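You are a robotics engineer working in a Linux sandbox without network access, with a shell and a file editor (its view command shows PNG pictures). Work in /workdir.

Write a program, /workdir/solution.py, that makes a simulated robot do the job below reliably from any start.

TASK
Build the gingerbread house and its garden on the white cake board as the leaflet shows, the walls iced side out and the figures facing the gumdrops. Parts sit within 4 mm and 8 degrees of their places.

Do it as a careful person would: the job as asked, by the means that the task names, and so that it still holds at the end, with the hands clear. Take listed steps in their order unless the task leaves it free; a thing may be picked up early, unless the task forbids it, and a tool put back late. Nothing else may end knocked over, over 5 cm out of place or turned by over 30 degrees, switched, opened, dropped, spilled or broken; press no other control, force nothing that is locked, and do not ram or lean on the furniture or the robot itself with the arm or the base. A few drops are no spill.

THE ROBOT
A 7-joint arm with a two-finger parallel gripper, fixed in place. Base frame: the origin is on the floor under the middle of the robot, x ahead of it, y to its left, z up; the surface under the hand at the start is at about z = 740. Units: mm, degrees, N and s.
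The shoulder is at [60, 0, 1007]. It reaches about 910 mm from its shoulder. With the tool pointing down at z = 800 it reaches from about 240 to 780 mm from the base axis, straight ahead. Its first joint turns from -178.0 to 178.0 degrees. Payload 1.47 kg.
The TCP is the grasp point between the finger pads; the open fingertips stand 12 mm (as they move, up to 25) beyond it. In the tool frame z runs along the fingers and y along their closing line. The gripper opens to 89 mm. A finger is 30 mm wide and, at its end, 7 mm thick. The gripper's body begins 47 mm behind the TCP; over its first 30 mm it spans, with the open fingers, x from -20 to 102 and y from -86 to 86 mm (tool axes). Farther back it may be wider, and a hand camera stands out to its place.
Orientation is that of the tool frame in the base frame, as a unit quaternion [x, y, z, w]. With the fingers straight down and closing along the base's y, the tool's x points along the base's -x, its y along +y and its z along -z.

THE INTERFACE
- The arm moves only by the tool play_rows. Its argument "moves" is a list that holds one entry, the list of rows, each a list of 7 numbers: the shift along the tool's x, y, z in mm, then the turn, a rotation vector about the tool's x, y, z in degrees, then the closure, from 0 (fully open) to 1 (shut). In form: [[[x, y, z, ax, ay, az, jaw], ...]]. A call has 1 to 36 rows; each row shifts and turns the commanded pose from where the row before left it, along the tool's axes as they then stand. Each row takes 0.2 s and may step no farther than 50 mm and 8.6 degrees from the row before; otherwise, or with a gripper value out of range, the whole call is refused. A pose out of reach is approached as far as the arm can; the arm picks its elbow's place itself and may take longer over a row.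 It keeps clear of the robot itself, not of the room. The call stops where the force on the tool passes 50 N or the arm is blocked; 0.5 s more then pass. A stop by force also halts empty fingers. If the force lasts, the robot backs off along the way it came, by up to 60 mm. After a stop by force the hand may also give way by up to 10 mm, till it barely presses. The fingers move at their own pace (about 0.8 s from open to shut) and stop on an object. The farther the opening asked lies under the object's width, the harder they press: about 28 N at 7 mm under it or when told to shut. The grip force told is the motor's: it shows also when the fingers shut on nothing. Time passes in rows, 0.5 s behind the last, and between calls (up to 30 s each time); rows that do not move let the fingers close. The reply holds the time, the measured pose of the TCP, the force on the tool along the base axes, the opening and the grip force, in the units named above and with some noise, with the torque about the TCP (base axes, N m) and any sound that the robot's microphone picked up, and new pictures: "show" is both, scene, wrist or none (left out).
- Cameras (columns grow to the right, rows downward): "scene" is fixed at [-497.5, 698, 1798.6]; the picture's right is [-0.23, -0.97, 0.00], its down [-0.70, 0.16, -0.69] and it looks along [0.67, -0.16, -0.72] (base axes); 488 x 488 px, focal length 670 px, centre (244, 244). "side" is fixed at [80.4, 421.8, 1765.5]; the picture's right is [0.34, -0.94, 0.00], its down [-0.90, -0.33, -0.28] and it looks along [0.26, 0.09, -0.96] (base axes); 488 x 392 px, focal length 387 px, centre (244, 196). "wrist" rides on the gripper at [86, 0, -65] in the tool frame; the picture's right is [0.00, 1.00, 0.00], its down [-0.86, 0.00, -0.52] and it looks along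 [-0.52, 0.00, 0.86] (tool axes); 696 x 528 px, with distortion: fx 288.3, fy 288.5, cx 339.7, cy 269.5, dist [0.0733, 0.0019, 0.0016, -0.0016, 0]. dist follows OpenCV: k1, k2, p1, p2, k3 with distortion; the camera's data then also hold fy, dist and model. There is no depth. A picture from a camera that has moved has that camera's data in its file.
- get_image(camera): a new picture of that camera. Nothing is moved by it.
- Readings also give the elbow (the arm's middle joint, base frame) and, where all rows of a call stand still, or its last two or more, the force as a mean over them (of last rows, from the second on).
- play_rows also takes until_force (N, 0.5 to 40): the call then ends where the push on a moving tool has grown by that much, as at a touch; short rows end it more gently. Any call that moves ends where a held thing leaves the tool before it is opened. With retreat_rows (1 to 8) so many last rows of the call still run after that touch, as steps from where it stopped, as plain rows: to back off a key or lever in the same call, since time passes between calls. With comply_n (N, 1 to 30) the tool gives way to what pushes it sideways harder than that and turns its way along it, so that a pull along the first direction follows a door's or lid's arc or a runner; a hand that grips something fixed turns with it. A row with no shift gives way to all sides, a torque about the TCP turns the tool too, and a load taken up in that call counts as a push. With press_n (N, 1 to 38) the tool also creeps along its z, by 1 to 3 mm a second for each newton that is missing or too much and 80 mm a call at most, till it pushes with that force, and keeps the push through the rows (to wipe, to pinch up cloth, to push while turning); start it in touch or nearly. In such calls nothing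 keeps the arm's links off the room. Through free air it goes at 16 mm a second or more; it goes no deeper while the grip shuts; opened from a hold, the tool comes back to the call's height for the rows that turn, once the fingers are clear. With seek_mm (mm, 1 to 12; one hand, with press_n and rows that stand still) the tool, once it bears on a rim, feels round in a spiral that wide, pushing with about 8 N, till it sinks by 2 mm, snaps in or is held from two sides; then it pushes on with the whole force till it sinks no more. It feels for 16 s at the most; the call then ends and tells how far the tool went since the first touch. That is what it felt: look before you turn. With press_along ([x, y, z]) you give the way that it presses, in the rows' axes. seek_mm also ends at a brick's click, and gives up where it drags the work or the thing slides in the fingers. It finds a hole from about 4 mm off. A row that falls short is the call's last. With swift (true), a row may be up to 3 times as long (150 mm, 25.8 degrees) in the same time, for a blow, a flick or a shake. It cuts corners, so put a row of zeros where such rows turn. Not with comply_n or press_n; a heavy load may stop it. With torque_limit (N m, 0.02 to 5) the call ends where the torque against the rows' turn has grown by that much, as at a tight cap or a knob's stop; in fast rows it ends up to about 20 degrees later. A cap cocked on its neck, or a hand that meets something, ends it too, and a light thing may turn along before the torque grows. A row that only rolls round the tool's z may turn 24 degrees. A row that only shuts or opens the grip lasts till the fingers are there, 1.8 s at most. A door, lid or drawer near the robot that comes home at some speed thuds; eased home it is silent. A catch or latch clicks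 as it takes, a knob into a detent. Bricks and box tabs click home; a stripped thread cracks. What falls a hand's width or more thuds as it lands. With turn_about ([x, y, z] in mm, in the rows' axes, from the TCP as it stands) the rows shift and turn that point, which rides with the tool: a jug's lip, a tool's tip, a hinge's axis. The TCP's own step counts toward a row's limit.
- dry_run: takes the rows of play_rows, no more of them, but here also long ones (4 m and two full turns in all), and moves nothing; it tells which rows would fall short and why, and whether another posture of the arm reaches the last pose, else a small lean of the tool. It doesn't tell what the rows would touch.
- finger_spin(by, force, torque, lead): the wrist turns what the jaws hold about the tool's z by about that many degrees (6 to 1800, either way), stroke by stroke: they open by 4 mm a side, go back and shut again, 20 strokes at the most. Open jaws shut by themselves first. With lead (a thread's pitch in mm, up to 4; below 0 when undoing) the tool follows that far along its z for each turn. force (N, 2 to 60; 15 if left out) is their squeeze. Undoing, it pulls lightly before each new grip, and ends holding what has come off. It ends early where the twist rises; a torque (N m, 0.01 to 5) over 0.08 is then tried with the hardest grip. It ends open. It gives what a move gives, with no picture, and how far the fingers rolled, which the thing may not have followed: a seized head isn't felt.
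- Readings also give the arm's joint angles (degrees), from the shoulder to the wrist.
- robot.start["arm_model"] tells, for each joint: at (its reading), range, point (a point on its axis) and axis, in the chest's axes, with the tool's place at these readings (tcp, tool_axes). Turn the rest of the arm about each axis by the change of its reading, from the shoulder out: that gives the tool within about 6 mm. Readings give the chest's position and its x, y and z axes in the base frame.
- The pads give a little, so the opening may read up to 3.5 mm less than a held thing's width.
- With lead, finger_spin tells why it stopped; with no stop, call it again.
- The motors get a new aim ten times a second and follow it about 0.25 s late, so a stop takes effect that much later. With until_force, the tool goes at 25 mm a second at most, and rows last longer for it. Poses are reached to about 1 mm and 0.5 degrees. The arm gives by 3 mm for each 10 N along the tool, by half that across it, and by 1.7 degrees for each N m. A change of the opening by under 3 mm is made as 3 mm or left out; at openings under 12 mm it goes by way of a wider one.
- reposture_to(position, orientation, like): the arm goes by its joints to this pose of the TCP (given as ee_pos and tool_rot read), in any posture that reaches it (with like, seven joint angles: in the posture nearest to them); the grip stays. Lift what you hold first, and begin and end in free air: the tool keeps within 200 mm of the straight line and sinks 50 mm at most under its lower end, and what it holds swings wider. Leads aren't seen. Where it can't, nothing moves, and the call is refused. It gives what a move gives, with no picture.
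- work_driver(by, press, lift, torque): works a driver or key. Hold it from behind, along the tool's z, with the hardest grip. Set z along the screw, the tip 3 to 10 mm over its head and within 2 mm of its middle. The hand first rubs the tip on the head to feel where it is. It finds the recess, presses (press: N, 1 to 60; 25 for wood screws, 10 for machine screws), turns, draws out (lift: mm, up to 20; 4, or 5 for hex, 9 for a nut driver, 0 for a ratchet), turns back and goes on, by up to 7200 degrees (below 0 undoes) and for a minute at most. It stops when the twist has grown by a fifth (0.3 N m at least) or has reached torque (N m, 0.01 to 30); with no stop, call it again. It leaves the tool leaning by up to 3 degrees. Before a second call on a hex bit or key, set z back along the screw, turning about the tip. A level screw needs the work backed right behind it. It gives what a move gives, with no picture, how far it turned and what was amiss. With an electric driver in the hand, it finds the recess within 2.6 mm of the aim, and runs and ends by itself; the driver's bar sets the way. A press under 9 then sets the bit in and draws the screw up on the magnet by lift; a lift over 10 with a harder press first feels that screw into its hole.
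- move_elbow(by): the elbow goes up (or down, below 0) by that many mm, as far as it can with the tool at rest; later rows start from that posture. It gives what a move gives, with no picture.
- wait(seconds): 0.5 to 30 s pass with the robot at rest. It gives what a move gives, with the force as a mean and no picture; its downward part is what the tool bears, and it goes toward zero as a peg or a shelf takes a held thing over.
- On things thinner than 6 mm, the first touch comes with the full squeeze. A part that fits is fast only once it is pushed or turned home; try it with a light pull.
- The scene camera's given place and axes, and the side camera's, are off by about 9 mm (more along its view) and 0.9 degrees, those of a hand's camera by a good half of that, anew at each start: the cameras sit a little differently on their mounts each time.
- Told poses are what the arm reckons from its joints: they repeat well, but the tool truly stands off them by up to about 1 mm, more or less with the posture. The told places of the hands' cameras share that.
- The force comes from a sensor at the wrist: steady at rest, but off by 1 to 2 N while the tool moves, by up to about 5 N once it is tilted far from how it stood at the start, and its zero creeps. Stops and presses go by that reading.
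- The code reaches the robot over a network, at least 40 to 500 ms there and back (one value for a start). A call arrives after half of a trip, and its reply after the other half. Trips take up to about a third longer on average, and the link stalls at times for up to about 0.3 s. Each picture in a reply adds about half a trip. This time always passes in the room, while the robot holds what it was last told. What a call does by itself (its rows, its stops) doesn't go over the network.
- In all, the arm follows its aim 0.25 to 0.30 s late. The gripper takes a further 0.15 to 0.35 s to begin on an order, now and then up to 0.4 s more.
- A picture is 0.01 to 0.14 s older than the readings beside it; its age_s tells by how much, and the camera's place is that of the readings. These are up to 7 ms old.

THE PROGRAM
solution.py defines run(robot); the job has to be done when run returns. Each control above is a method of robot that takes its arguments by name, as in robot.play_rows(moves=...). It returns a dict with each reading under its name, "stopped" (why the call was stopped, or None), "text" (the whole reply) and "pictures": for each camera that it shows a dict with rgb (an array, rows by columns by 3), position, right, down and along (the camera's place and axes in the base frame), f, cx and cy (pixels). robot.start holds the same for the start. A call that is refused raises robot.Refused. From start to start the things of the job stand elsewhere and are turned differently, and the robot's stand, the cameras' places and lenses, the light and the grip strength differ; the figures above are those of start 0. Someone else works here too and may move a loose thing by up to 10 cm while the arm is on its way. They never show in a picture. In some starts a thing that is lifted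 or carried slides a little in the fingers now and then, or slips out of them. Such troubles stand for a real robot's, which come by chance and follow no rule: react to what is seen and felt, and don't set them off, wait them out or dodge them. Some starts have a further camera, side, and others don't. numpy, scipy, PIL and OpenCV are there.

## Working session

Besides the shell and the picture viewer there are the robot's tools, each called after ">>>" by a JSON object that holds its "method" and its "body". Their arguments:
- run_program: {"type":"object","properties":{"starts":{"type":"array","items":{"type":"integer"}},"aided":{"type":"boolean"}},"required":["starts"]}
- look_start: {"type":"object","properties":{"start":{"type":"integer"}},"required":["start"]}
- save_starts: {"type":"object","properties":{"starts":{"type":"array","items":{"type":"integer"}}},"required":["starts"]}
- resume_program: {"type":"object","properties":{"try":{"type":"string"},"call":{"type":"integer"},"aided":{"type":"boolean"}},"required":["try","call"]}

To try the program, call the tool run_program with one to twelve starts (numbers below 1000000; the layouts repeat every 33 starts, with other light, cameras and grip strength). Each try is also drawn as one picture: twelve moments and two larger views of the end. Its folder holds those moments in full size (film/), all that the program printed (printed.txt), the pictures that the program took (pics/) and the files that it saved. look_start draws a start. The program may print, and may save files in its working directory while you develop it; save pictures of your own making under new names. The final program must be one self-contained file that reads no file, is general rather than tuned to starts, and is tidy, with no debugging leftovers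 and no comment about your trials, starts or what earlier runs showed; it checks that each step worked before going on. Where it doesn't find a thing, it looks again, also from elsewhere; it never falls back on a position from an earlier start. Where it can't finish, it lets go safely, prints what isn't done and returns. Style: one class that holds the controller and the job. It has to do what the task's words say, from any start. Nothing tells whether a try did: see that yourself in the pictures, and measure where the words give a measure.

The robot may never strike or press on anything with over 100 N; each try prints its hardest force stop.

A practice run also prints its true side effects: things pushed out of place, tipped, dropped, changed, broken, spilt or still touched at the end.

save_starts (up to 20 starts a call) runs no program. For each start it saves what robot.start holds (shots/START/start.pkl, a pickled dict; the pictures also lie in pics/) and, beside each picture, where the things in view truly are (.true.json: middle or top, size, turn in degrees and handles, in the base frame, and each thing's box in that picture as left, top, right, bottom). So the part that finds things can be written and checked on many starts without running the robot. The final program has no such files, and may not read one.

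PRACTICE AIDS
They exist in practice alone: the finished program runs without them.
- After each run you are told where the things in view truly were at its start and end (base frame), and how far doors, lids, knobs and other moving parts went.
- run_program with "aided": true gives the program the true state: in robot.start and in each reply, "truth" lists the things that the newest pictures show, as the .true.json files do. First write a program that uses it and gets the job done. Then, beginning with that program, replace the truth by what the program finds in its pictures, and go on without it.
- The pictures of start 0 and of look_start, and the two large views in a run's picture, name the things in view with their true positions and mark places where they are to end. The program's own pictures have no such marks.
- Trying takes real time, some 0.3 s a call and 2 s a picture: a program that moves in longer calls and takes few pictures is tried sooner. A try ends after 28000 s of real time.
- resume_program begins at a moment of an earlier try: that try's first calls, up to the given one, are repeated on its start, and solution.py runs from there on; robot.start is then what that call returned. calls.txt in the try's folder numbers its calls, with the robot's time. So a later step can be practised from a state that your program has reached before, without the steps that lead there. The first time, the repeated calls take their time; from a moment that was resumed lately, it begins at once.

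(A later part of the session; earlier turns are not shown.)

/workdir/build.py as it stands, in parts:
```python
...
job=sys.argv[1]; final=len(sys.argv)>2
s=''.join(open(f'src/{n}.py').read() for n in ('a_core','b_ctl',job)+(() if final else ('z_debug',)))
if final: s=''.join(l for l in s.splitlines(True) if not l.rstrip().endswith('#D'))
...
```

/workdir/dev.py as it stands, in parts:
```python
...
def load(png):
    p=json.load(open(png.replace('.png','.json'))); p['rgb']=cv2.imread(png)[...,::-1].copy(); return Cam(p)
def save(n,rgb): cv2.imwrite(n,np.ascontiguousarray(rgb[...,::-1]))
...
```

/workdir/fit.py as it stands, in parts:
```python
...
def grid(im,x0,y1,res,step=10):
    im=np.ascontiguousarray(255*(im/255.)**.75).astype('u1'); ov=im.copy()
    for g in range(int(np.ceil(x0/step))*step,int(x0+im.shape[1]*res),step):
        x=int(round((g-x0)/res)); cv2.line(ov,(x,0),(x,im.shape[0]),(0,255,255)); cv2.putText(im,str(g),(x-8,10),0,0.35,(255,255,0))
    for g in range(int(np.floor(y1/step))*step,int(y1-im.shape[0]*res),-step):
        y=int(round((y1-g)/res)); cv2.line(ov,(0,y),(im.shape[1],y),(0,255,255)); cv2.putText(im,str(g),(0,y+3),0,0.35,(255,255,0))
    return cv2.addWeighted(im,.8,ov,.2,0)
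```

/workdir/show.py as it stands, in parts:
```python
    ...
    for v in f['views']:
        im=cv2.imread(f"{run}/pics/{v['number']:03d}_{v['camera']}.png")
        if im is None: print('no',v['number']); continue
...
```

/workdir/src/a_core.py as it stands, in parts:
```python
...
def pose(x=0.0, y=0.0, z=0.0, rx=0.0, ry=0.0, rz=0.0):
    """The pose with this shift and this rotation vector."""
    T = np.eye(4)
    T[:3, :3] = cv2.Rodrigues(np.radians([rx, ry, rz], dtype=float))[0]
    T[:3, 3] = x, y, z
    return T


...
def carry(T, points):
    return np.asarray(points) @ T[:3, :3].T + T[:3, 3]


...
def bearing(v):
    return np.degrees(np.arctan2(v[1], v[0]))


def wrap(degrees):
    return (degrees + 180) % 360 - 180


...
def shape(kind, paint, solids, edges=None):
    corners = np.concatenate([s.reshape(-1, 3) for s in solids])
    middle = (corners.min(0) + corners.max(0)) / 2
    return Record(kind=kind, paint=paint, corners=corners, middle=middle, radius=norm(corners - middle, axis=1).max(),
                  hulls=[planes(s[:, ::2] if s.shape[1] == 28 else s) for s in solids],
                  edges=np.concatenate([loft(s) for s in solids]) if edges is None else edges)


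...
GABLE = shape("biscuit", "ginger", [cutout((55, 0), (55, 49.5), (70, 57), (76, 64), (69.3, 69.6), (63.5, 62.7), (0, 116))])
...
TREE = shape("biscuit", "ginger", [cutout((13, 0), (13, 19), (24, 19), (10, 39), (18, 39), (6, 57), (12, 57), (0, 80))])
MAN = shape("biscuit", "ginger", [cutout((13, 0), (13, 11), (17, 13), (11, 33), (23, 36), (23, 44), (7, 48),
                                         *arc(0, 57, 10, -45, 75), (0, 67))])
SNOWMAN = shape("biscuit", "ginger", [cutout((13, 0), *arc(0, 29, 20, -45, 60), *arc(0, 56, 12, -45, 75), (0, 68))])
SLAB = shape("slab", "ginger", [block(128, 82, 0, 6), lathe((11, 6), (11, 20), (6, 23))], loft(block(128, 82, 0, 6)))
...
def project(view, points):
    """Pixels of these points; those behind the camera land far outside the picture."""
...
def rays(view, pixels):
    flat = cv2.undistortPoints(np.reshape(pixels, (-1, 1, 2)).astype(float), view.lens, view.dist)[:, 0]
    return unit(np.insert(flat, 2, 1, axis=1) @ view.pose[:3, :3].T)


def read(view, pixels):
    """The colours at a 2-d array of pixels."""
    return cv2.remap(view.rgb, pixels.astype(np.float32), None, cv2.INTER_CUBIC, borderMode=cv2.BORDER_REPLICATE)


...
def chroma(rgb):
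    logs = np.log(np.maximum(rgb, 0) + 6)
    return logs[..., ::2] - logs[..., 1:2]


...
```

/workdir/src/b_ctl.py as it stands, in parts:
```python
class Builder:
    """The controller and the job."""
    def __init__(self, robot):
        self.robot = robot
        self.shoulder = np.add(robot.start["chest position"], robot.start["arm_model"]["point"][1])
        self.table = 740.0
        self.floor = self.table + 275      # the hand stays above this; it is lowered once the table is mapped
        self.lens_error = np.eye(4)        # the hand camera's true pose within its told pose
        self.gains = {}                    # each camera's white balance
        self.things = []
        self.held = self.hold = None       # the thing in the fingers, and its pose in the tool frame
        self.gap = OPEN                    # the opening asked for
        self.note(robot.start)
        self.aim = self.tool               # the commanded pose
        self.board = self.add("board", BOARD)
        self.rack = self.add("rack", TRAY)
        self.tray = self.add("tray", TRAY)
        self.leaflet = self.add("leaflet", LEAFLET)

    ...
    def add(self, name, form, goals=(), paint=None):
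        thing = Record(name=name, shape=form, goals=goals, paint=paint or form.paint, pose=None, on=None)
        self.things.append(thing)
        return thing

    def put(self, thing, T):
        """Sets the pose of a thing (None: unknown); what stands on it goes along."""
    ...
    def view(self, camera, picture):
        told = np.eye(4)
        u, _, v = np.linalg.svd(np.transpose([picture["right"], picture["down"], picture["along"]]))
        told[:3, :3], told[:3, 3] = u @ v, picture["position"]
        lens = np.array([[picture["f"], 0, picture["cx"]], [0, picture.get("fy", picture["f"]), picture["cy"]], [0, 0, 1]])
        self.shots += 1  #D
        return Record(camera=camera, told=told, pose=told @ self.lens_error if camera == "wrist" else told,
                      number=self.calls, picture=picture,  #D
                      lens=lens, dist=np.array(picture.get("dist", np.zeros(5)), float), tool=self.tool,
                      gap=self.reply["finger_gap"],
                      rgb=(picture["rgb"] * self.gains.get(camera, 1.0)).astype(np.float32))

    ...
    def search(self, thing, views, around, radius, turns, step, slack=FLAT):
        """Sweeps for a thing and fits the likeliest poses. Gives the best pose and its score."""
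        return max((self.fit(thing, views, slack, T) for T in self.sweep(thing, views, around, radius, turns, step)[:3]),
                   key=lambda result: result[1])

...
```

>>> {"method": "run_program", "body": {"starts": [0,13]}}

```text
start 0: the program ran to its end; ended at 123 s after 40 calls; force stops 0; side effects: none; picture: runs/014_start0/film.png
truly, at the start (base frame, mm): slotted cake board middle [375.0, 488.0, 748.0], turned -45.0 degrees; back gable middle [200.0, 783.0, 804.0], turned -45.0 degrees; door gable middle [151.0, 733.0, 804.0], turned -45.0 degrees; gingerbread wall middle [86.0, 699.0, 779.0], turned -45.0 degrees; gingerbread wall middle [176.0, 609.0, 779.0], turned -45.0 degrees; gingerbread tree middle [295.0, 688.0, 786.0], turned -45.0 degrees; gingerbread tree middle [245.0, 639.0, 786.0], turned -45.0 degrees; gingerbread man middle [120.0, 573.0, 779.0], turned -45.0 degrees; gingerbread snowman middle [50.0, 643.0, 780.0], turned -45.0 degrees; roof slab middle [544.0, 437.0, 767.0], turned 138.0 degrees; roof slab middle [539.0, 298.0, 767.0], turned -45.0 degrees; long candy stick middle [487.0, 247.0, 768.0], turned 45.0 degrees; short candy stick middle [707.0, 276.0, 775.0], turned 135.0 degrees; short candy stick middle [673.0, 242.0, 775.0], turned 135.0 degrees; short candy stick middle [639.0, 208.0, 775.0], turned 135.0 degrees; short candy stick middle [605.0, 174.0, 775.0], turned 135.0 degrees
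truly, at the end (base frame, mm): slotted cake board middle [375.0, 488.0, 748.0], turned -45.0 degrees; back gable middle [200.0, 783.0, 804.0], turned -45.0 degrees; door gable middle [151.0, 733.0, 804.0], turned -45.0 degrees; gingerbread wall middle [86.0, 699.0, 779.0], turned -45.0 degrees; gingerbread wall middle [176.0, 609.0, 779.0], turned -45.0 degrees; gingerbread tree middle [295.0, 688.0, 786.0], turned -45.0 degrees; gingerbread tree middle [245.0, 639.0, 786.0], turned -45.0 degrees; gingerbread man middle [120.0, 573.0, 779.0], turned -45.0 degrees; gingerbread snowman middle [50.0, 643.0, 780.0], turned -45.0 degrees; roof slab middle [544.0, 437.0, 767.0], turned 138.0 degrees; roof slab middle [539.0, 298.0, 767.0], turned -45.0 degrees; long candy stick middle [487.0, 247.0, 768.0], turned 45.0 degrees; short candy stick middle [707.0, 276.0, 775.0], turned 135.0 degrees; short candy stick middle [673.0, 242.0, 775.0], turned 135.0 degrees; short candy stick middle [639.0, 208.0, 775.0], turned 135.0 degrees; short candy stick middle [605.0, 174.0, 775.0], turned 135.0 degrees
[0 0s] guesses [(array([364.35, 491.72]), -46, 0.9), (array([375.45, 483.33]), -45, 0.54), (array([368.93, 487.23]), -45, 0.92)]
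[2 10s] board [376.34 486.36 746.13] -44.47 0.95
[3 12s] leaflet [193.48 178.32  -6.33] -7.01 0.86
[4 16s] tray [289.38 -20.07   0.6 ] -0.05 0.77
[5 20s] rack [-289.46  -20.05   -1.34] -0.01 0.79
[11 41s] calibration [-2.4   0.88  9.64  0.    0.   -0.7   0.47  0.08 -9.9  -0.21 -0.56  0.58] [0.95, 0.96, 0.95, 0.95, 0.98, 0.95]
[11 41s] white [149.19 151.   154.76] [375.24 488.66 755.77] -45.17
[13 47s] rack 0.89 [-289.44  -20.89   -1.69]
[16 54s] door gable 0.66 [151.72 733.69 744.33] [ 0.42 -0.16  0.08] [-41.89  35.16  -9.76]
[19 64s] wall1 0.69 [ 85.93 699.11 744.29] [-0.34 -0.12 -0.22] [-63.8  -35.86  -9.79]
[22 76s] tree2 0.42 [246.15 638.24 744.62] [ 0.11 -0.05 -0.49] [92.38 34.72 -9.46]
[25 84s] man 0.45 [121.78 571.81 745.17] [-0.33 -1.79 -0.17] [  51.7  -100.28   -8.91]
[28 92s] snowman 0.56 [ 50.27 643.58 745.83] [-0.08 -0.48 -0.21] [ -49.63 -100.31   -8.25]
[30 100s] tray 0.91 [290.1  -19.34  -0.36]
[33 106s] post3 0.43 [604.78 175.01 744.55] [-0.36  1.18  0.07] [ 94.17 -39.02 -10.86]
[36 112s] ridge 0.69 [487.86 247.43 767.29] [0.04 0.02 0.1 ] [-39.63 -70.87  11.88]
cpu 11 calls 40 shots 42

start 13: the program crashed; ended at 15 s after 2 calls; force stops 0; side effects: none; picture: runs/014_start13/film.png
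truly, at the start (base frame, mm): slotted cake board middle [375.0, 342.0, 748.0], turned -44.0 degrees; back gable middle [200.0, 641.0, 804.0], turned -45.0 degrees; door gable middle [151.0, 592.0, 804.0], turned -45.0 degrees; gingerbread wall middle [86.0, 558.0, 779.0], turned -45.0 degrees; gingerbread wall middle [176.0, 467.0, 779.0], turned -45.0 degrees; gingerbread tree middle [295.0, 547.0, 786.0], turned -45.0 degrees; gingerbread tree middle [245.0, 497.0, 786.0], turned -45.0 degrees; gingerbread man middle [120.0, 431.0, 779.0], turned -45.0 degrees; gingerbread snowman middle [50.0, 502.0, 780.0], turned -45.0 degrees; roof slab middle [564.0, 291.0, 767.0], turned -46.0 degrees; roof slab middle [542.0, 155.0, 767.0], turned -44.0 degrees; long candy stick middle [491.0, 102.0, 768.0], turned 46.0 degrees; short candy stick middle [711.0, 134.0, 775.0], turned 136.0 degrees; short candy stick middle [677.0, 100.0, 775.0], turned 136.0 degrees; short candy stick middle [644.0, 66.0, 775.0], turned 136.0 degrees; short candy stick middle [610.0, 31.0, 775.0], turned 136.0 degrees
truly, at the end (base frame, mm): slotted cake board middle [375.0, 342.0, 748.0], turned -44.0 degrees; back gable middle [200.0, 641.0, 804.0], turned -45.0 degrees; door gable middle [151.0, 592.0, 804.0], turned -45.0 degrees; gingerbread wall middle [86.0, 558.0, 779.0], turned -45.0 degrees; gingerbread wall middle [176.0, 467.0, 779.0], turned -45.0 degrees; gingerbread tree middle [295.0, 547.0, 786.0], turned -45.0 degrees; gingerbread tree middle [245.0, 497.0, 786.0], turned -45.0 degrees; gingerbread man middle [120.0, 431.0, 779.0], turned -45.0 degrees; gingerbread snowman middle [50.0, 502.0, 780.0], turned -45.0 degrees; roof slab middle [564.0, 291.0, 767.0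], turned -46.0 degrees; roof slab middle [542.0, 155.0, 767.0], turned -44.0 degrees; long candy stick middle [491.0, 102.0, 768.0], turned 46.0 degrees; short candy stick middle [711.0, 134.0, 775.0], turned 136.0 degrees; short candy stick middle [677.0, 100.0, 775.0], turned 136.0 degrees; short candy stick middle [644.0, 66.0, 775.0], turned 136.0 degrees; short candy stick middle [610.0, 31.0, 775.0], turned 136.0 degrees
[0 0s] guesses [(array([402.58, 324.45]), -44, 0.81), (array([379.75, 339.17]), -44, 0.88), (array([368.83, 345.38]), -45, 0.66)]
[2 15s] STOP None ['out of reach, approached as far as the arm can: row 13 (row 13: joint 1, 3, 7 at its end (1 is at the shoulder); short by 1.0 mm and 5.0 degrees)']
cpu 3 calls 2 shots 3
Traceback (most recent call last):
  File "solution.py", line 747, in run
    b.job()
    ~~~~~^^
  File "solution.py", line 718, in job
    views = [self.find_board()]
             ~~~~~~~~~~~~~~~^^
  File "solution.py", line 661, in find_board
    self.move(self.within_reach(at((*self.aim[:2, 3], max(self.aim[2, 3], self.floor + 45)), self.aim)))
    ~~~~~~~~~^^^^^^^^^^^^^^^^^^^^^^^^^^^^^^^^^^^^^^^^^^^^^^^^^^^^^^^^^^^^^^^^^^^^^^^^^^^^^^^^^^^^^^^^^^^
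  File "solution.py", line 495, in move
    return self.play(poses + poses[-1:] * rest, **options)
           ~~~~~~~~~^^^^^^^^^^^^^^^^^^^^^^^^^^^^^^^^^^^^^^
  File "solution.py", line 486, in play
    raise RuntimeError(f"a move was cut short: {self.reply['stopped'] or 'out of reach'}")
RuntimeError: a move was cut short: out of reach
```

```bash
cd /workdir; ls -l --time-style=full-iso runs/014_start0/ runs/014_start13 | cut -c30-; ls -l --time-style=full-iso runs/014_start0/pics/*.png | cut -c38-58,70- | sed -n '1p;5p;10p;20p;30p;40p'; head -5 runs/014_start0/calls.txt | cut -c1-200; python show.py 014_start0 gable,wall,tree,man 0-99 400
```

```text
799 1970-01-01 00:00:00.000000000 +0000 calls.txt
413 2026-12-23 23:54:49.714774974 +0000 dump.pkl
096 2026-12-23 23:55:02.230775573 +0000 film
842 1970-01-01 00:00:00.000000000 +0000 film.png
096 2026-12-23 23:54:49.654485718 +0000 pics
247 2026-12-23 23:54:49.714774974 +0000 printed.txt
303 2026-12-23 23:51:56.678168714 +0000 solution.py



38 1970-01-01 00:00:00.000000000 +0000 calls.txt
39 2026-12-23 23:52:13.975384059 +0000 dump.pkl
96 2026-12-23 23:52:21.650767896 +0000 film
31 1970-01-01 00:00:00.000000000 +0000 film.png
96 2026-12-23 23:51:57.698025174 +0000 pics
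31 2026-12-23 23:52:13.978767529 +0000 printed.txt
03 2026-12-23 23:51:56.924602611 +0000 solution.py
01-01 00:00:00.000000uns/014_start0/pics/000_scene.png
01-01 00:00:00.000000uns/014_start0/pics/004_wrist.png
01-01 00:00:00.000000uns/014_start0/pics/011_wrist.png
01-01 00:00:00.000000uns/014_start0/pics/026_wrist.png
01-01 00:00:00.000000uns/014_start0/pics/041_wrist.png
01-01 00:00:00.000000uns/014_start0/pics/054_wrist.png
1 4.4 s play_rows
2 9.5 s play_rows
3 12.5 s play_rows
4 15.7 s play_rows
5 20.4 s play_rows
no 15
no 18
no 22
no 25
no 28
10[ WARN:0@0.052] global loadsave.cpp:275 findDecoder imread_('runs/014_start0/pics/015_wrist.png'): can't open/read file: check file path/integrity
[ WARN:0@0.114] global loadsave.cpp:275 findDecoder imread_('runs/014_start0/pics/018_wrist.png'): can't open/read file: check file path/integrity
[ WARN:0@0.221] global loadsave.cpp:275 findDecoder imread_('runs/014_start0/pics/022_wrist.png'): can't open/read file: check file path/integrity
[ WARN:0@0.274] global loadsave.cpp:275 findDecoder imread_('runs/014_start0/pics/025_wrist.png'): can't open/read file: check file path/integrity
[ WARN:0@0.312] global loadsave.cpp:275 findDecoder imread_('runs/014_start0/pics/028_wrist.png'): can't open/read file: check file path/integrity
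```

View /workdir/v/a.png

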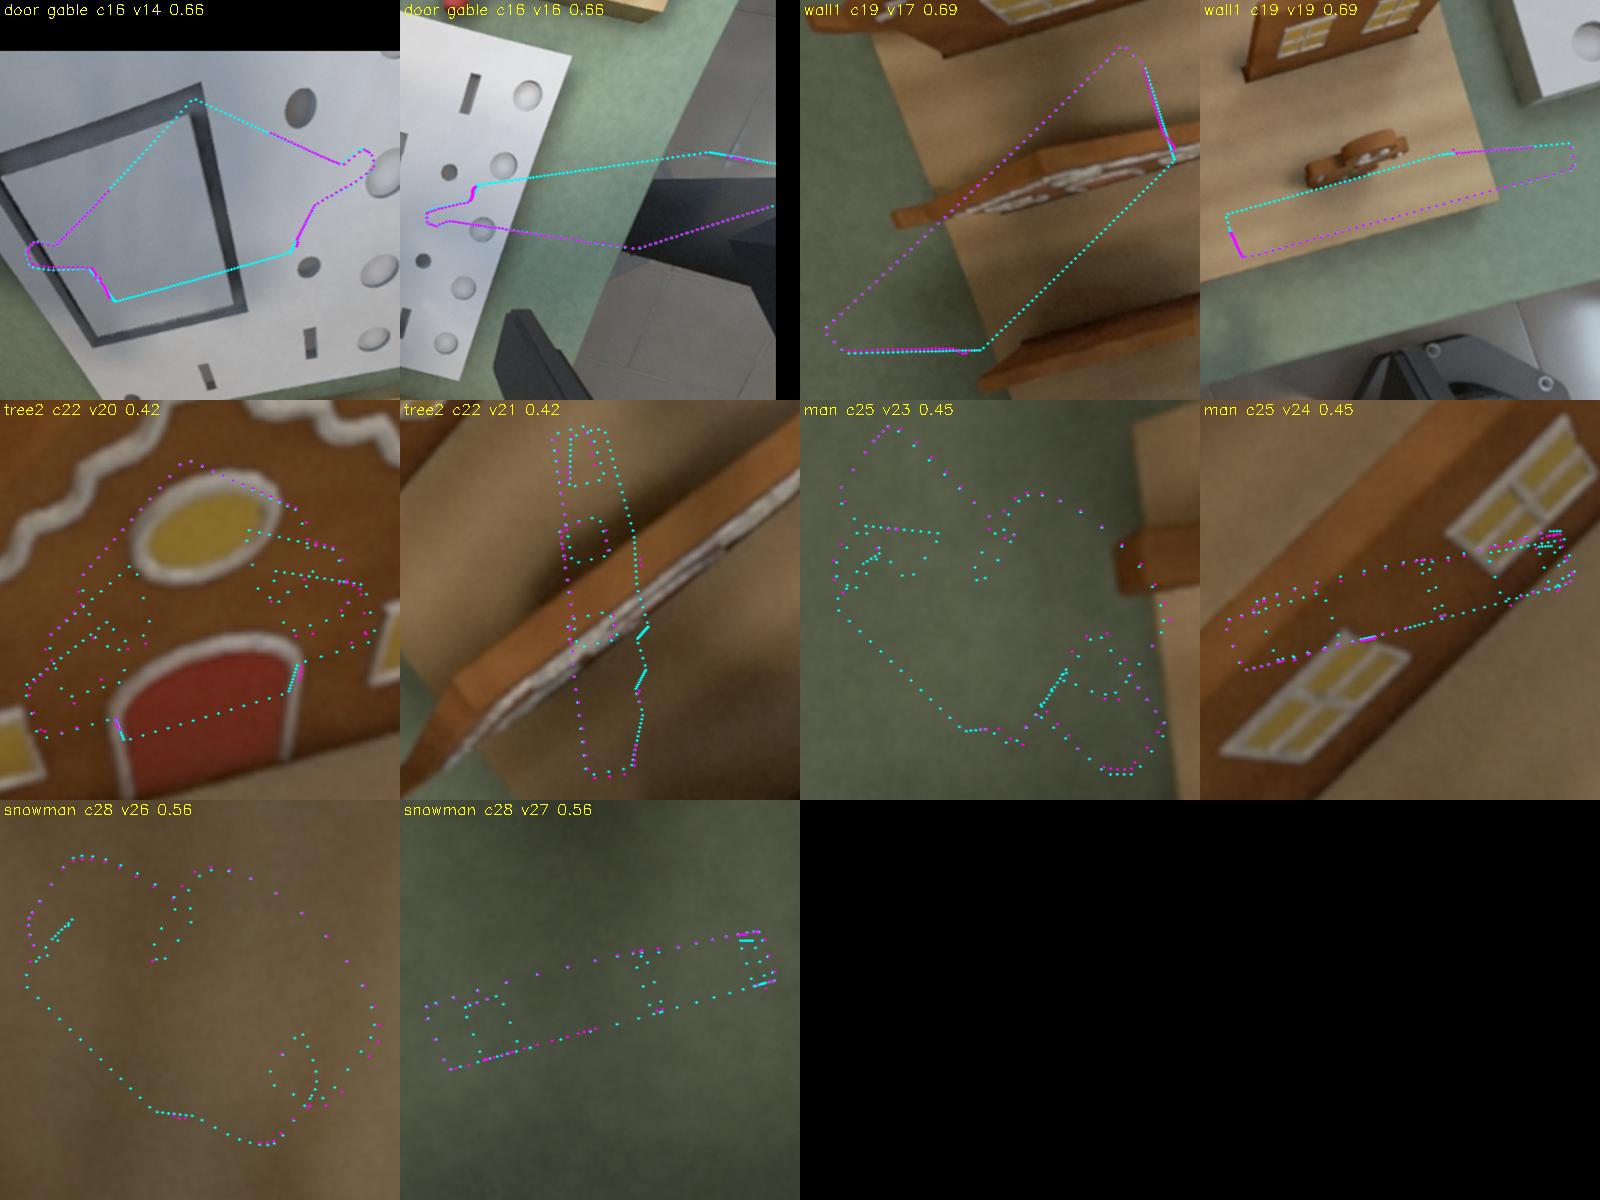

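```bash
cd /workdir; python - <<'EOF'
s=open('src/b_ctl.py').read()
s=s.replace("        self.shots += 1  #D\n","        self.shots += 1; self.counts[camera] = self.counts.get(camera, -1) + 1  #D\n").replace("number=self.calls, picture=picture,  #D","number=self.counts[camera],  #D")
open('src/b_ctl.py','w').write(s)
s=open('src/z_debug.py').read()
s+="Builder.counts = {}  #D\n"
open('src/z_debug.py','w').write(s)
s=open('show.py').read()
s=s.replace('''cv2.imread(f"{run}/pics/{v['number']:03d}_{v['camera']}.png")''','''cv2.imread(sorted(glob.glob(f"{run}/pics/*_{v['camera']}.png"))[v['number']])''')
open('show.py','w').write(s)
import pickle
d=pickle.load(open('runs/014_start0/dump.pkl','rb'))
for f in d['fits']:
    for v in f['views']: v['number']=max(0,v['number']-1)
pickle.dump(d,open('runs/014_start0/dump.pkl','wb'))
EOF
cat > t10.py <<'EOF'
exec(open('src/a_core.py').read())
import pickle,glob,dev
from fit import grid
run='runs/014_start0'; d=pickle.load(open(run+'/dump.pkl','rb')); P=sorted(glob.glob(run+'/pics/*_wrist.png'))
S={'door gable':GABLE,'tree2':TREE,'man':MAN,'snowman':SNOWMAN}
tiles=[]
for f in d['fits']:
    if f['name'] in ('tree2','man','snowman'):
        for v in (f['views'][0],f['views'][2] if f['name']=='tree2' else f['views'][0]):
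            V=Record(**v,rgb=cv2.imread(P[v['number']])[...,::-1].astype('f4'))
            res=.11; x,z=np.meshgrid(np.arange(-29,29,res),np.arange(84,4,-res))
            im=read(V,project(V,carry(f['T'],np.stack([x,0*x-3.5,z],-1)))).clip(0,255)
            im=grid(im*min(1.5,255/im.max()),-29,84,res,5)
            if len(tiles)%2: cv2.polylines(im,[((S[f['name']].corners[:len(S[f['name']].corners)//2,::2]-(-29,84))*(1,-1)/res).astype('i4')],True,(255,0,255))
            tiles.append(im)
dev.save('v/b.png',np.vstack([np.hstack(tiles[0::2]),np.hstack(tiles[1::2])]))
EOF
python t10.py; python show.py 014_start0 gable,wall,post,ridge,rack 12-99 400
```

```text
14
```

View /workdir/v/a.png

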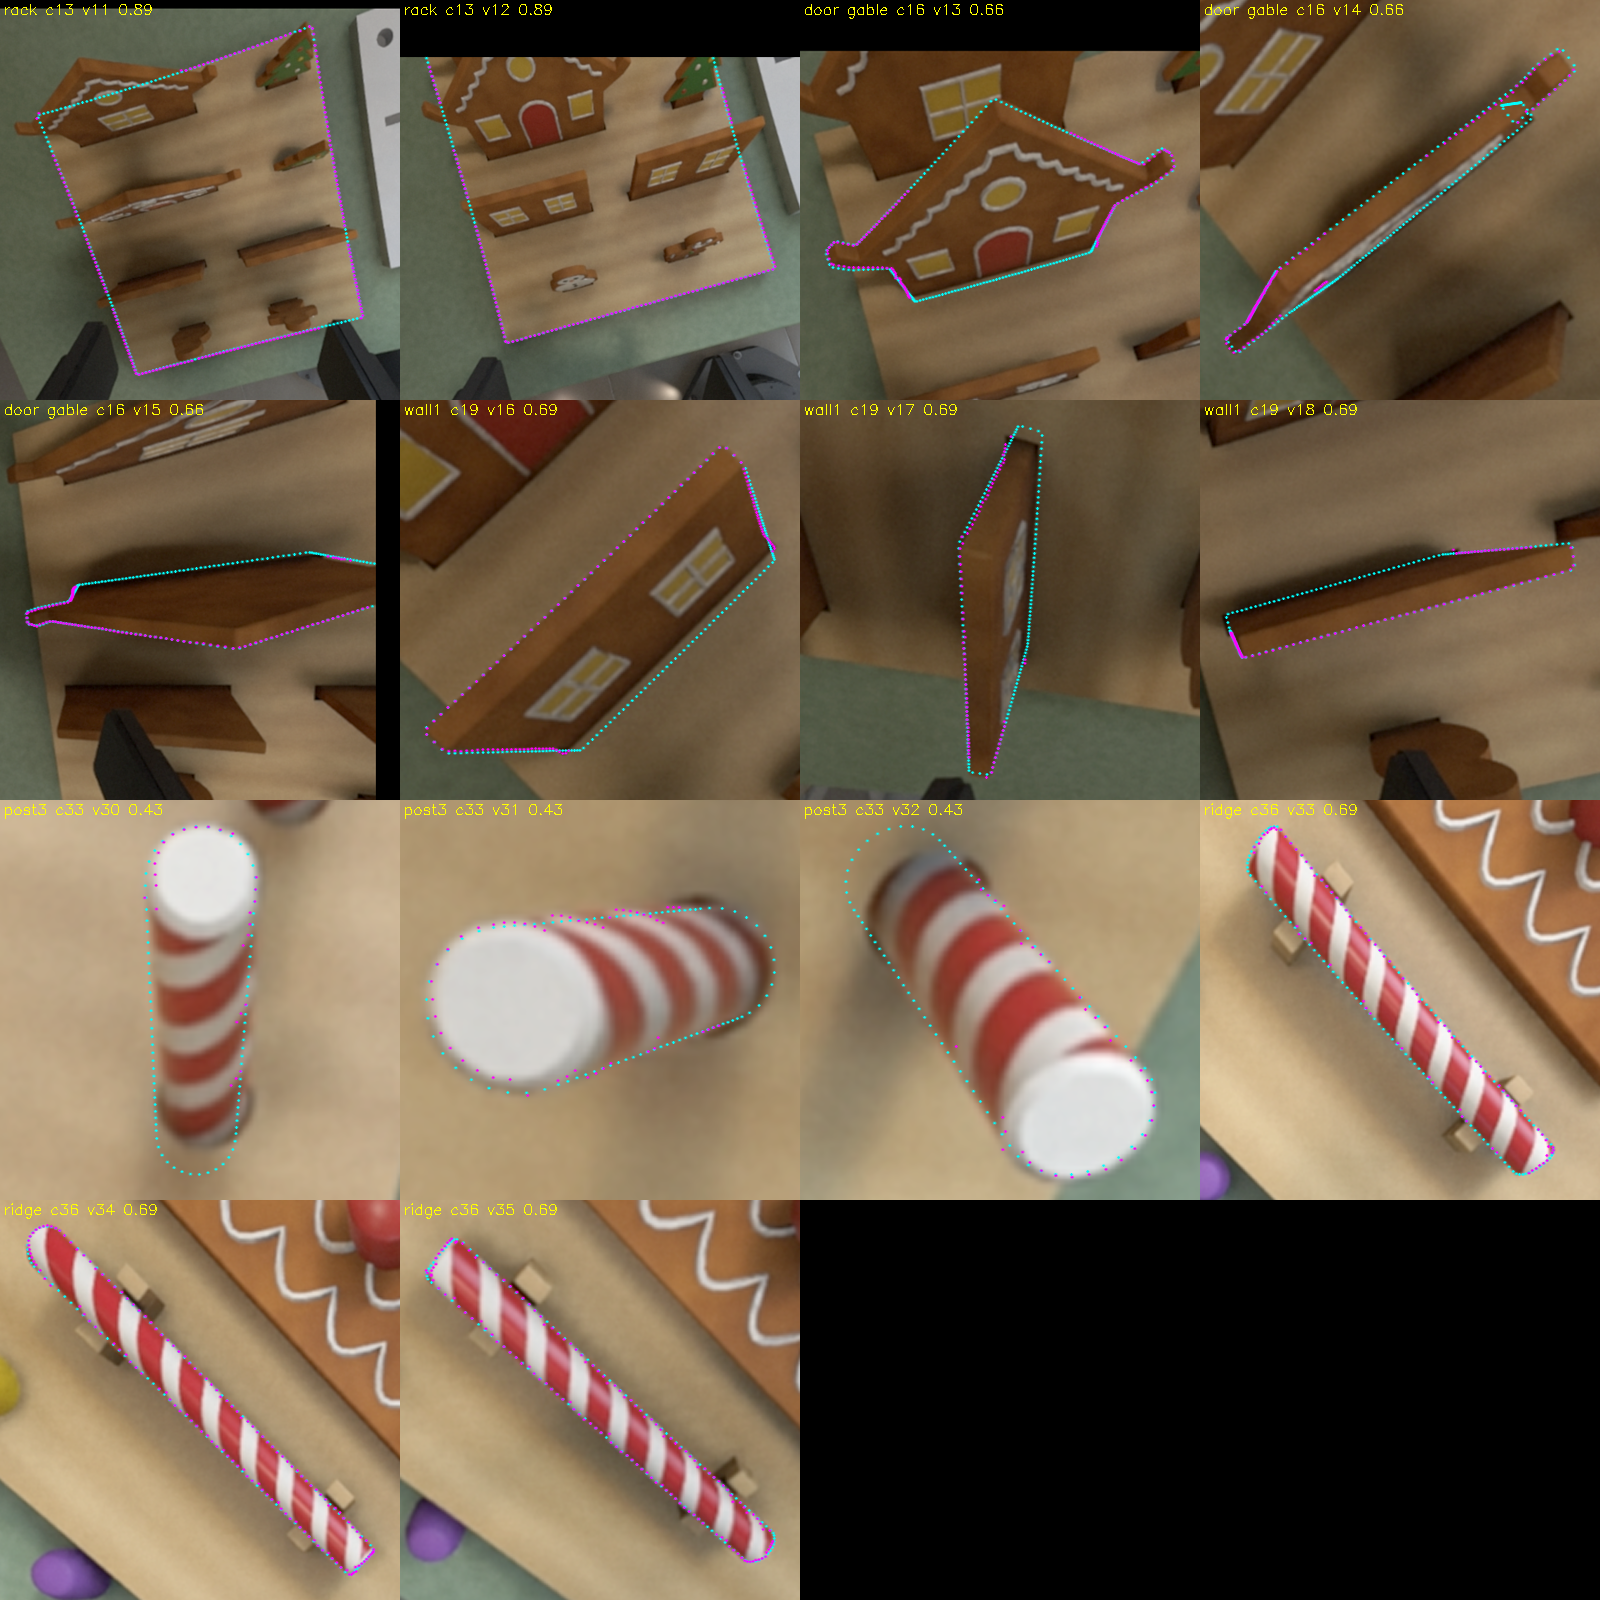

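View /workdir/v/b.png

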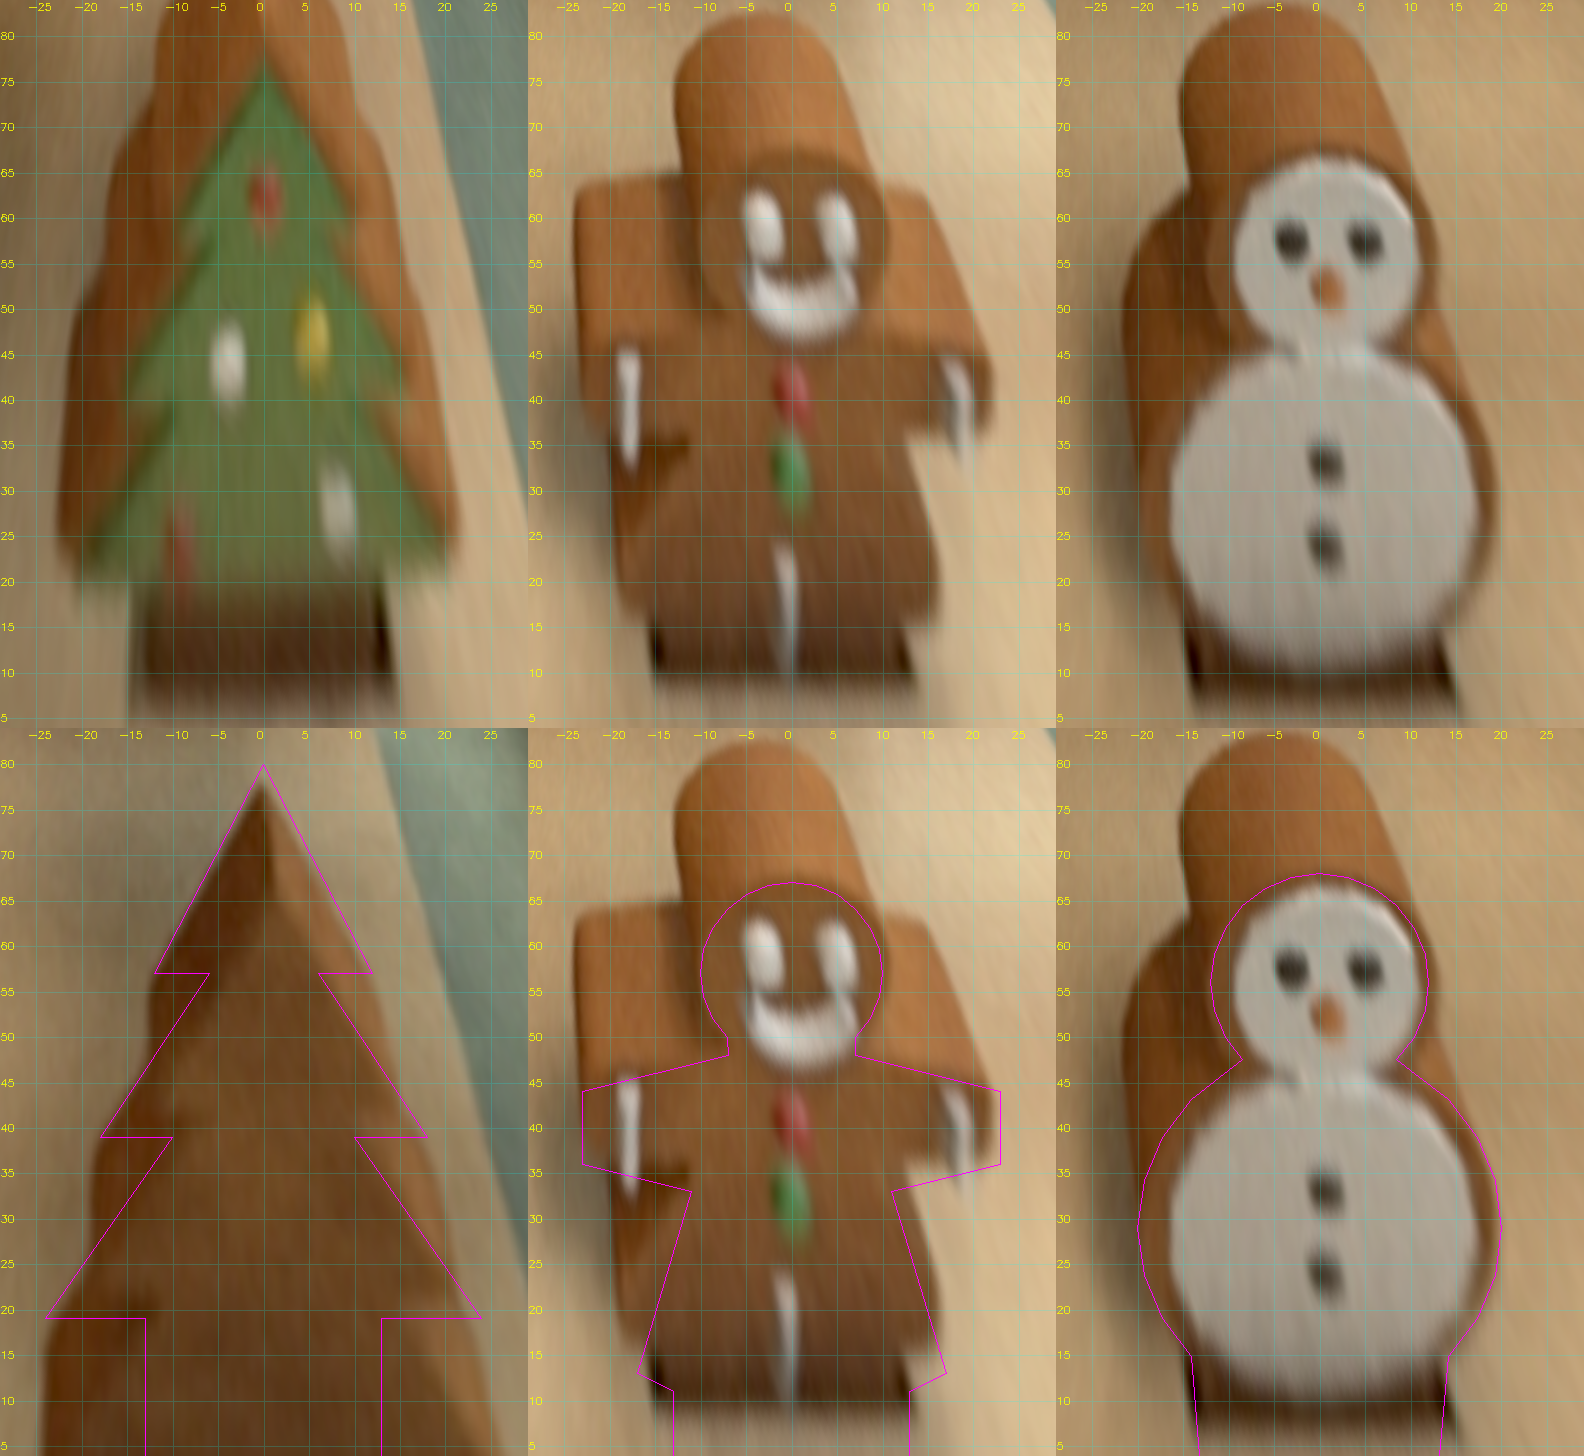

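```bash
cd /workdir; cat > rep.py <<'EOF'
"""offline replay helpers"""
import sys,json,glob
exec(''.join(open(f'src/{n}.py').read() for n in ('a_core','b_ctl','c_job','z_debug') if glob.glob(f'src/{n}.py')))
import dev
def replay(run):
    run=glob.glob(f'runs/{run}*')[0]; d=pickle.load(open(run+'/dump.pkl','rb'))
    st=pickle.load(open('shots/0/start.pkl','rb')); b=Builder(Record(start=st)); b.lens_error=d['lens_error']; b.gains=d['gains']
    P=sorted(glob.glob(run+'/pics/*_wrist.png')); meta={v['number']:v for f in d['fits'] for v in f['views'] if v['camera']=='wrist'}
    def view(k):
        p=json.load(open(P[k].replace('.png','.json'))); p['rgb']=cv2.imread(P[k])[...,::-1]
        v=b.view('wrist',p); v.number=k
        if k in meta: v.pose,v.tool,v.gap=meta[k]['pose'],meta[k]['tool'],meta[k]['gap']
        else: v.tool=v.told@inv(pose(86,0,-65,ry=-31.3)@pose(rz=90)); v.gap=88
        return v
    for t in b.things: b.put(t,d['things'].get(t.name))
    if b.board.pose is not None: b.table=b.floor=b.board.pose[2,3]-16
    return b,d,view
EOF
cat > t11.py <<'EOF'
exec(open('rep.py').read())
from fit import grid
b,d,view=replay('014_start0')
vs=[view(k) for k in (36,37,38,39)]
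s=b.add('slab',SLAB); T,sc=b.search(s,vs,pose(539,298,756),12,range(0,180,4),2,(5,5,3,5,5,5)); print(T[:3,3],bearing(T[:3,0]),sc)
T=T@pose(rz=180) if abs(wrap(bearing(T[:3,0])+45))>90 else T
res=.2;x,y=np.meshgrid(np.arange(-70,70,res),np.arange(46,-46,-res)); v=view(33)
im=grid(read(v,project(v,carry(T,np.stack([x,y,0*x+6.7],-1)))).clip(0,255),-70,46,res,10)
top=np.hstack([vs[0].rgb,vs[1].rgb]).clip(0,255); mid=np.hstack([vs[2].rgb,vs[3].rgb]).clip(0,255)
out=np.zeros((528*2+460,1392,3),'u1'); out[:528]=top; out[528:1056]=mid; out[1056:,:700]=im
dev.save('v/a.png',out)
for name in ('post3','ridge','door gable'):
    f=[f for f in d['fits'] if f['name']==name][0]; v=view(f['views'][0]['number'])
    m=np.zeros(v.rgb.shape[:2],'u1'); cv2.fillConvexPoly(m,cv2.convexHull(f['views'][0]['model'].astype('i4')),1); m=cv2.dilate(m,np.ones((21,21)))
    c=chroma(v.rgb[m>0]).astype('f4'); _,l,cs=cv2.kmeans(c,6,None,(3,50,.01),3,cv2.KMEANS_PP_CENTERS); print(name,np.c_[cs,np.bincount(l.ravel())].round(2).tolist())
EOF
python t11.py
```

```text
[538.89 299.06 755.53] 134.86518282717074 0.9185714285714286
post3 [[0.19, -0.31, 2449.0], [0.97, -0.37, 216.0], [0.03, -0.05, 423.0], [0.65, -0.33, 161.0], [0.39, -0.25, 208.0], [0.16, -0.17, 403.0]]
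ridge [[0.08, -0.07, 2755.0], [1.24, -0.04, 1431.0], [0.18, -0.3, 8416.0], [0.65, 0.04, 876.0], [0.96, -0.1, 1105.0], [0.44, -0.16, 944.0]]
door gable [[0.56, -0.78, 10237.0], [0.09, -0.22, 3690.0], [0.28, -0.43, 11261.0], [0.31, -1.1, 1328.0], [1.03, -0.47, 949.0], [0.62, -0.93, 6182.0]]
```

View /workdir/v/a.png

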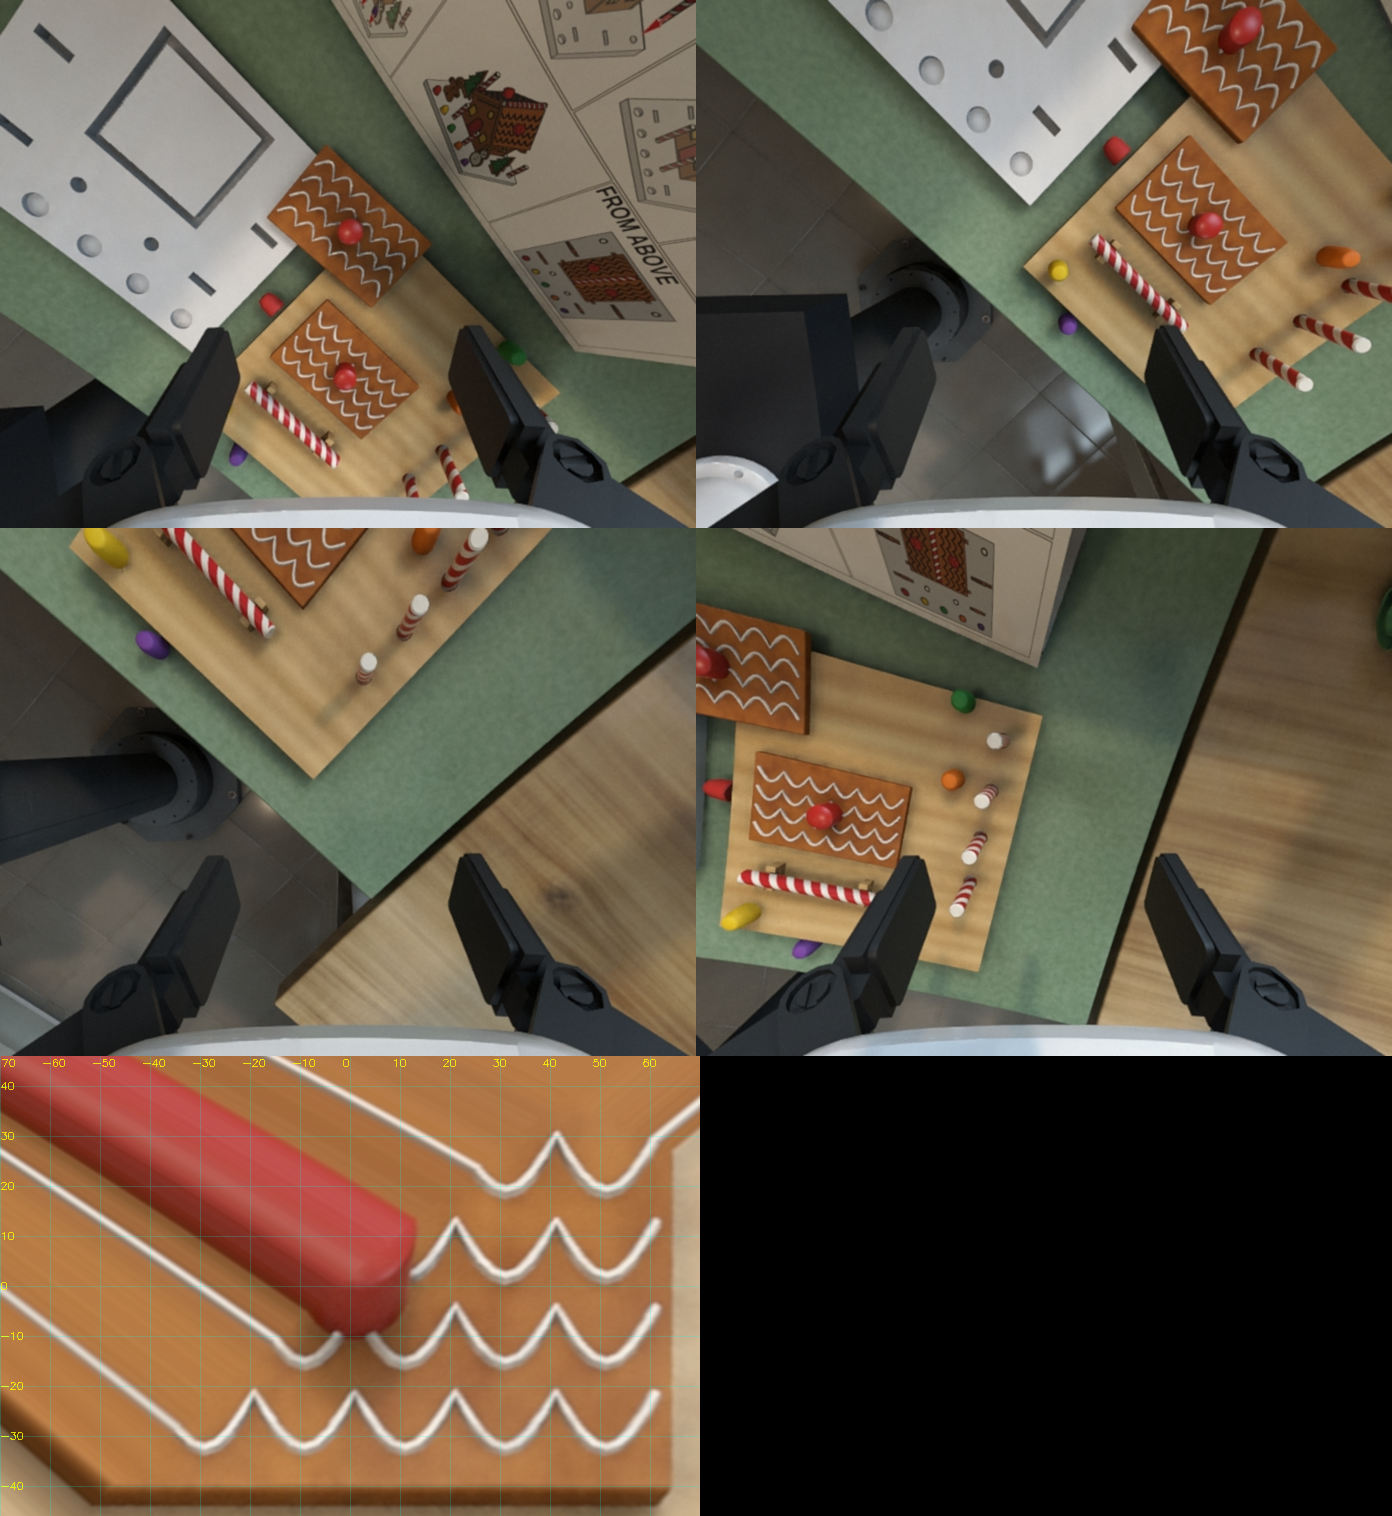

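```bash
cd /workdir; cat > t12.py <<'EOF'
exec(open('rep.py').read())
b,d,view=replay('014_start0')
v,w=view(38),view(39); B=inv(b.board.pose)
def on(v,px,z):
    r=rays(v,np.array(px,float)); return carry(B,v.pose[:3,3]+r*((z-v.pose[2,3])/r[:,2])[:,None])[:,:2].ravel()
for z in (740,770,800,830,860): print(z,on(v,[(275,475),(695,118)],z),on(w,[(1100-696,1020-528),(1282-696,0)],z))
print(on(v,[(372,368),(0,50)],740), on(w,[(1088-696,1020-528),(1262-696,0)],740))
for k,pts in ((37,dict(red=(420,150),yellow=(362,270),purple=(372,325),orange=(645,257))),(39,dict(green=(267,172),orange=(257,251),yellow=(45,388),red=(22,262),table=(400,150),wood=(250,215)))):
    v=view(k)
    for n,(x,y) in pts.items(): print(n,np.median(chroma(v.rgb[y-5:y+6,x-5:x+6]).reshape(-1,2),0),v.rgb[y,x])
EOF
python t12.py; python - <<'EOF'
import pickle,numpy as np,cv2
log=pickle.load(open('/workdir/runs/007_start6/log.pkl','rb'))
w=np.median(log[0][1]['pictures']['wrist']['rgb'][150:300,220:400].reshape(-1,3),0); print(w)
def ch(k,x,y):
    p=log[k][1]['pictures']['wrist']['rgb'][y-4:y+5,x-4:x+5].reshape(-1,3)*w[1]/w; l=np.log(p+6); return np.median(l[:,::2]-l[:,1:2],0).round(2)
print('yellow',ch(0,198,80),'red',ch(0,592,50),'table',ch(0,520,200),'purple',ch(20,371,216),'orange',ch(20,330,296),'green',ch(20,494,143),'wood',ch(20,200,290),'ginger',ch(20,150,125),ch(10,330,240))
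EOF
```

```text
740 [ 560.81 -370.19  567.89  145.88] [ 562.49 -191.94  562.2   294.45]
770 [ 544.99 -342.7   551.33  119.13] [ 547.13 -161.67  546.87  273.5 ]
800 [ 529.17 -315.21  534.76   92.38] [ 531.76 -131.41  531.53  252.55]
830 [ 513.35 -287.71  518.2    65.64] [ 516.4  -101.15  516.2   231.6 ]
860 [ 497.54 -260.22  501.64   38.89] [501.03 -70.89 500.87 210.65]
[ 547.74 -203.62  128.58 -213.05] [ 549.5  -195.66  547.7   291.88]
red [ 1.07 -0.09] [158.91  50.    45.86]
yellow [ 0.16 -1.32] [212.55 181.    46.83]
purple [0.45 0.7 ] [111.34  69.   145.38]
orange [ 0.74 -1.17] [142.72  65.    15.61]
green [-0.71 -0.63] [41.5  91.   46.83]
orange [ 0.6  -0.85] [202.43 109.    44.88]
yellow [ 0.17 -1.23] [195.35 165.    48.79]
red [ 1.17 -0.09] [183.2   52.    45.86]
table [-0.15 -0.18] [77.94 91.   75.13]
wood [ 0.23 -0.37] [134.62 105.    70.25]
[153. 162. 174.]
yellow [ 0.19 -1.1 ] red [ 0.92 -0.02] table [-0.15 -0.19] purple [0.44 0.7 ] orange [ 0.54 -0.84] green [-0.7  -0.64] wood [ 0.17 -0.37] ginger [ 0.46 -0.53] [ 0.55 -0.85]
```

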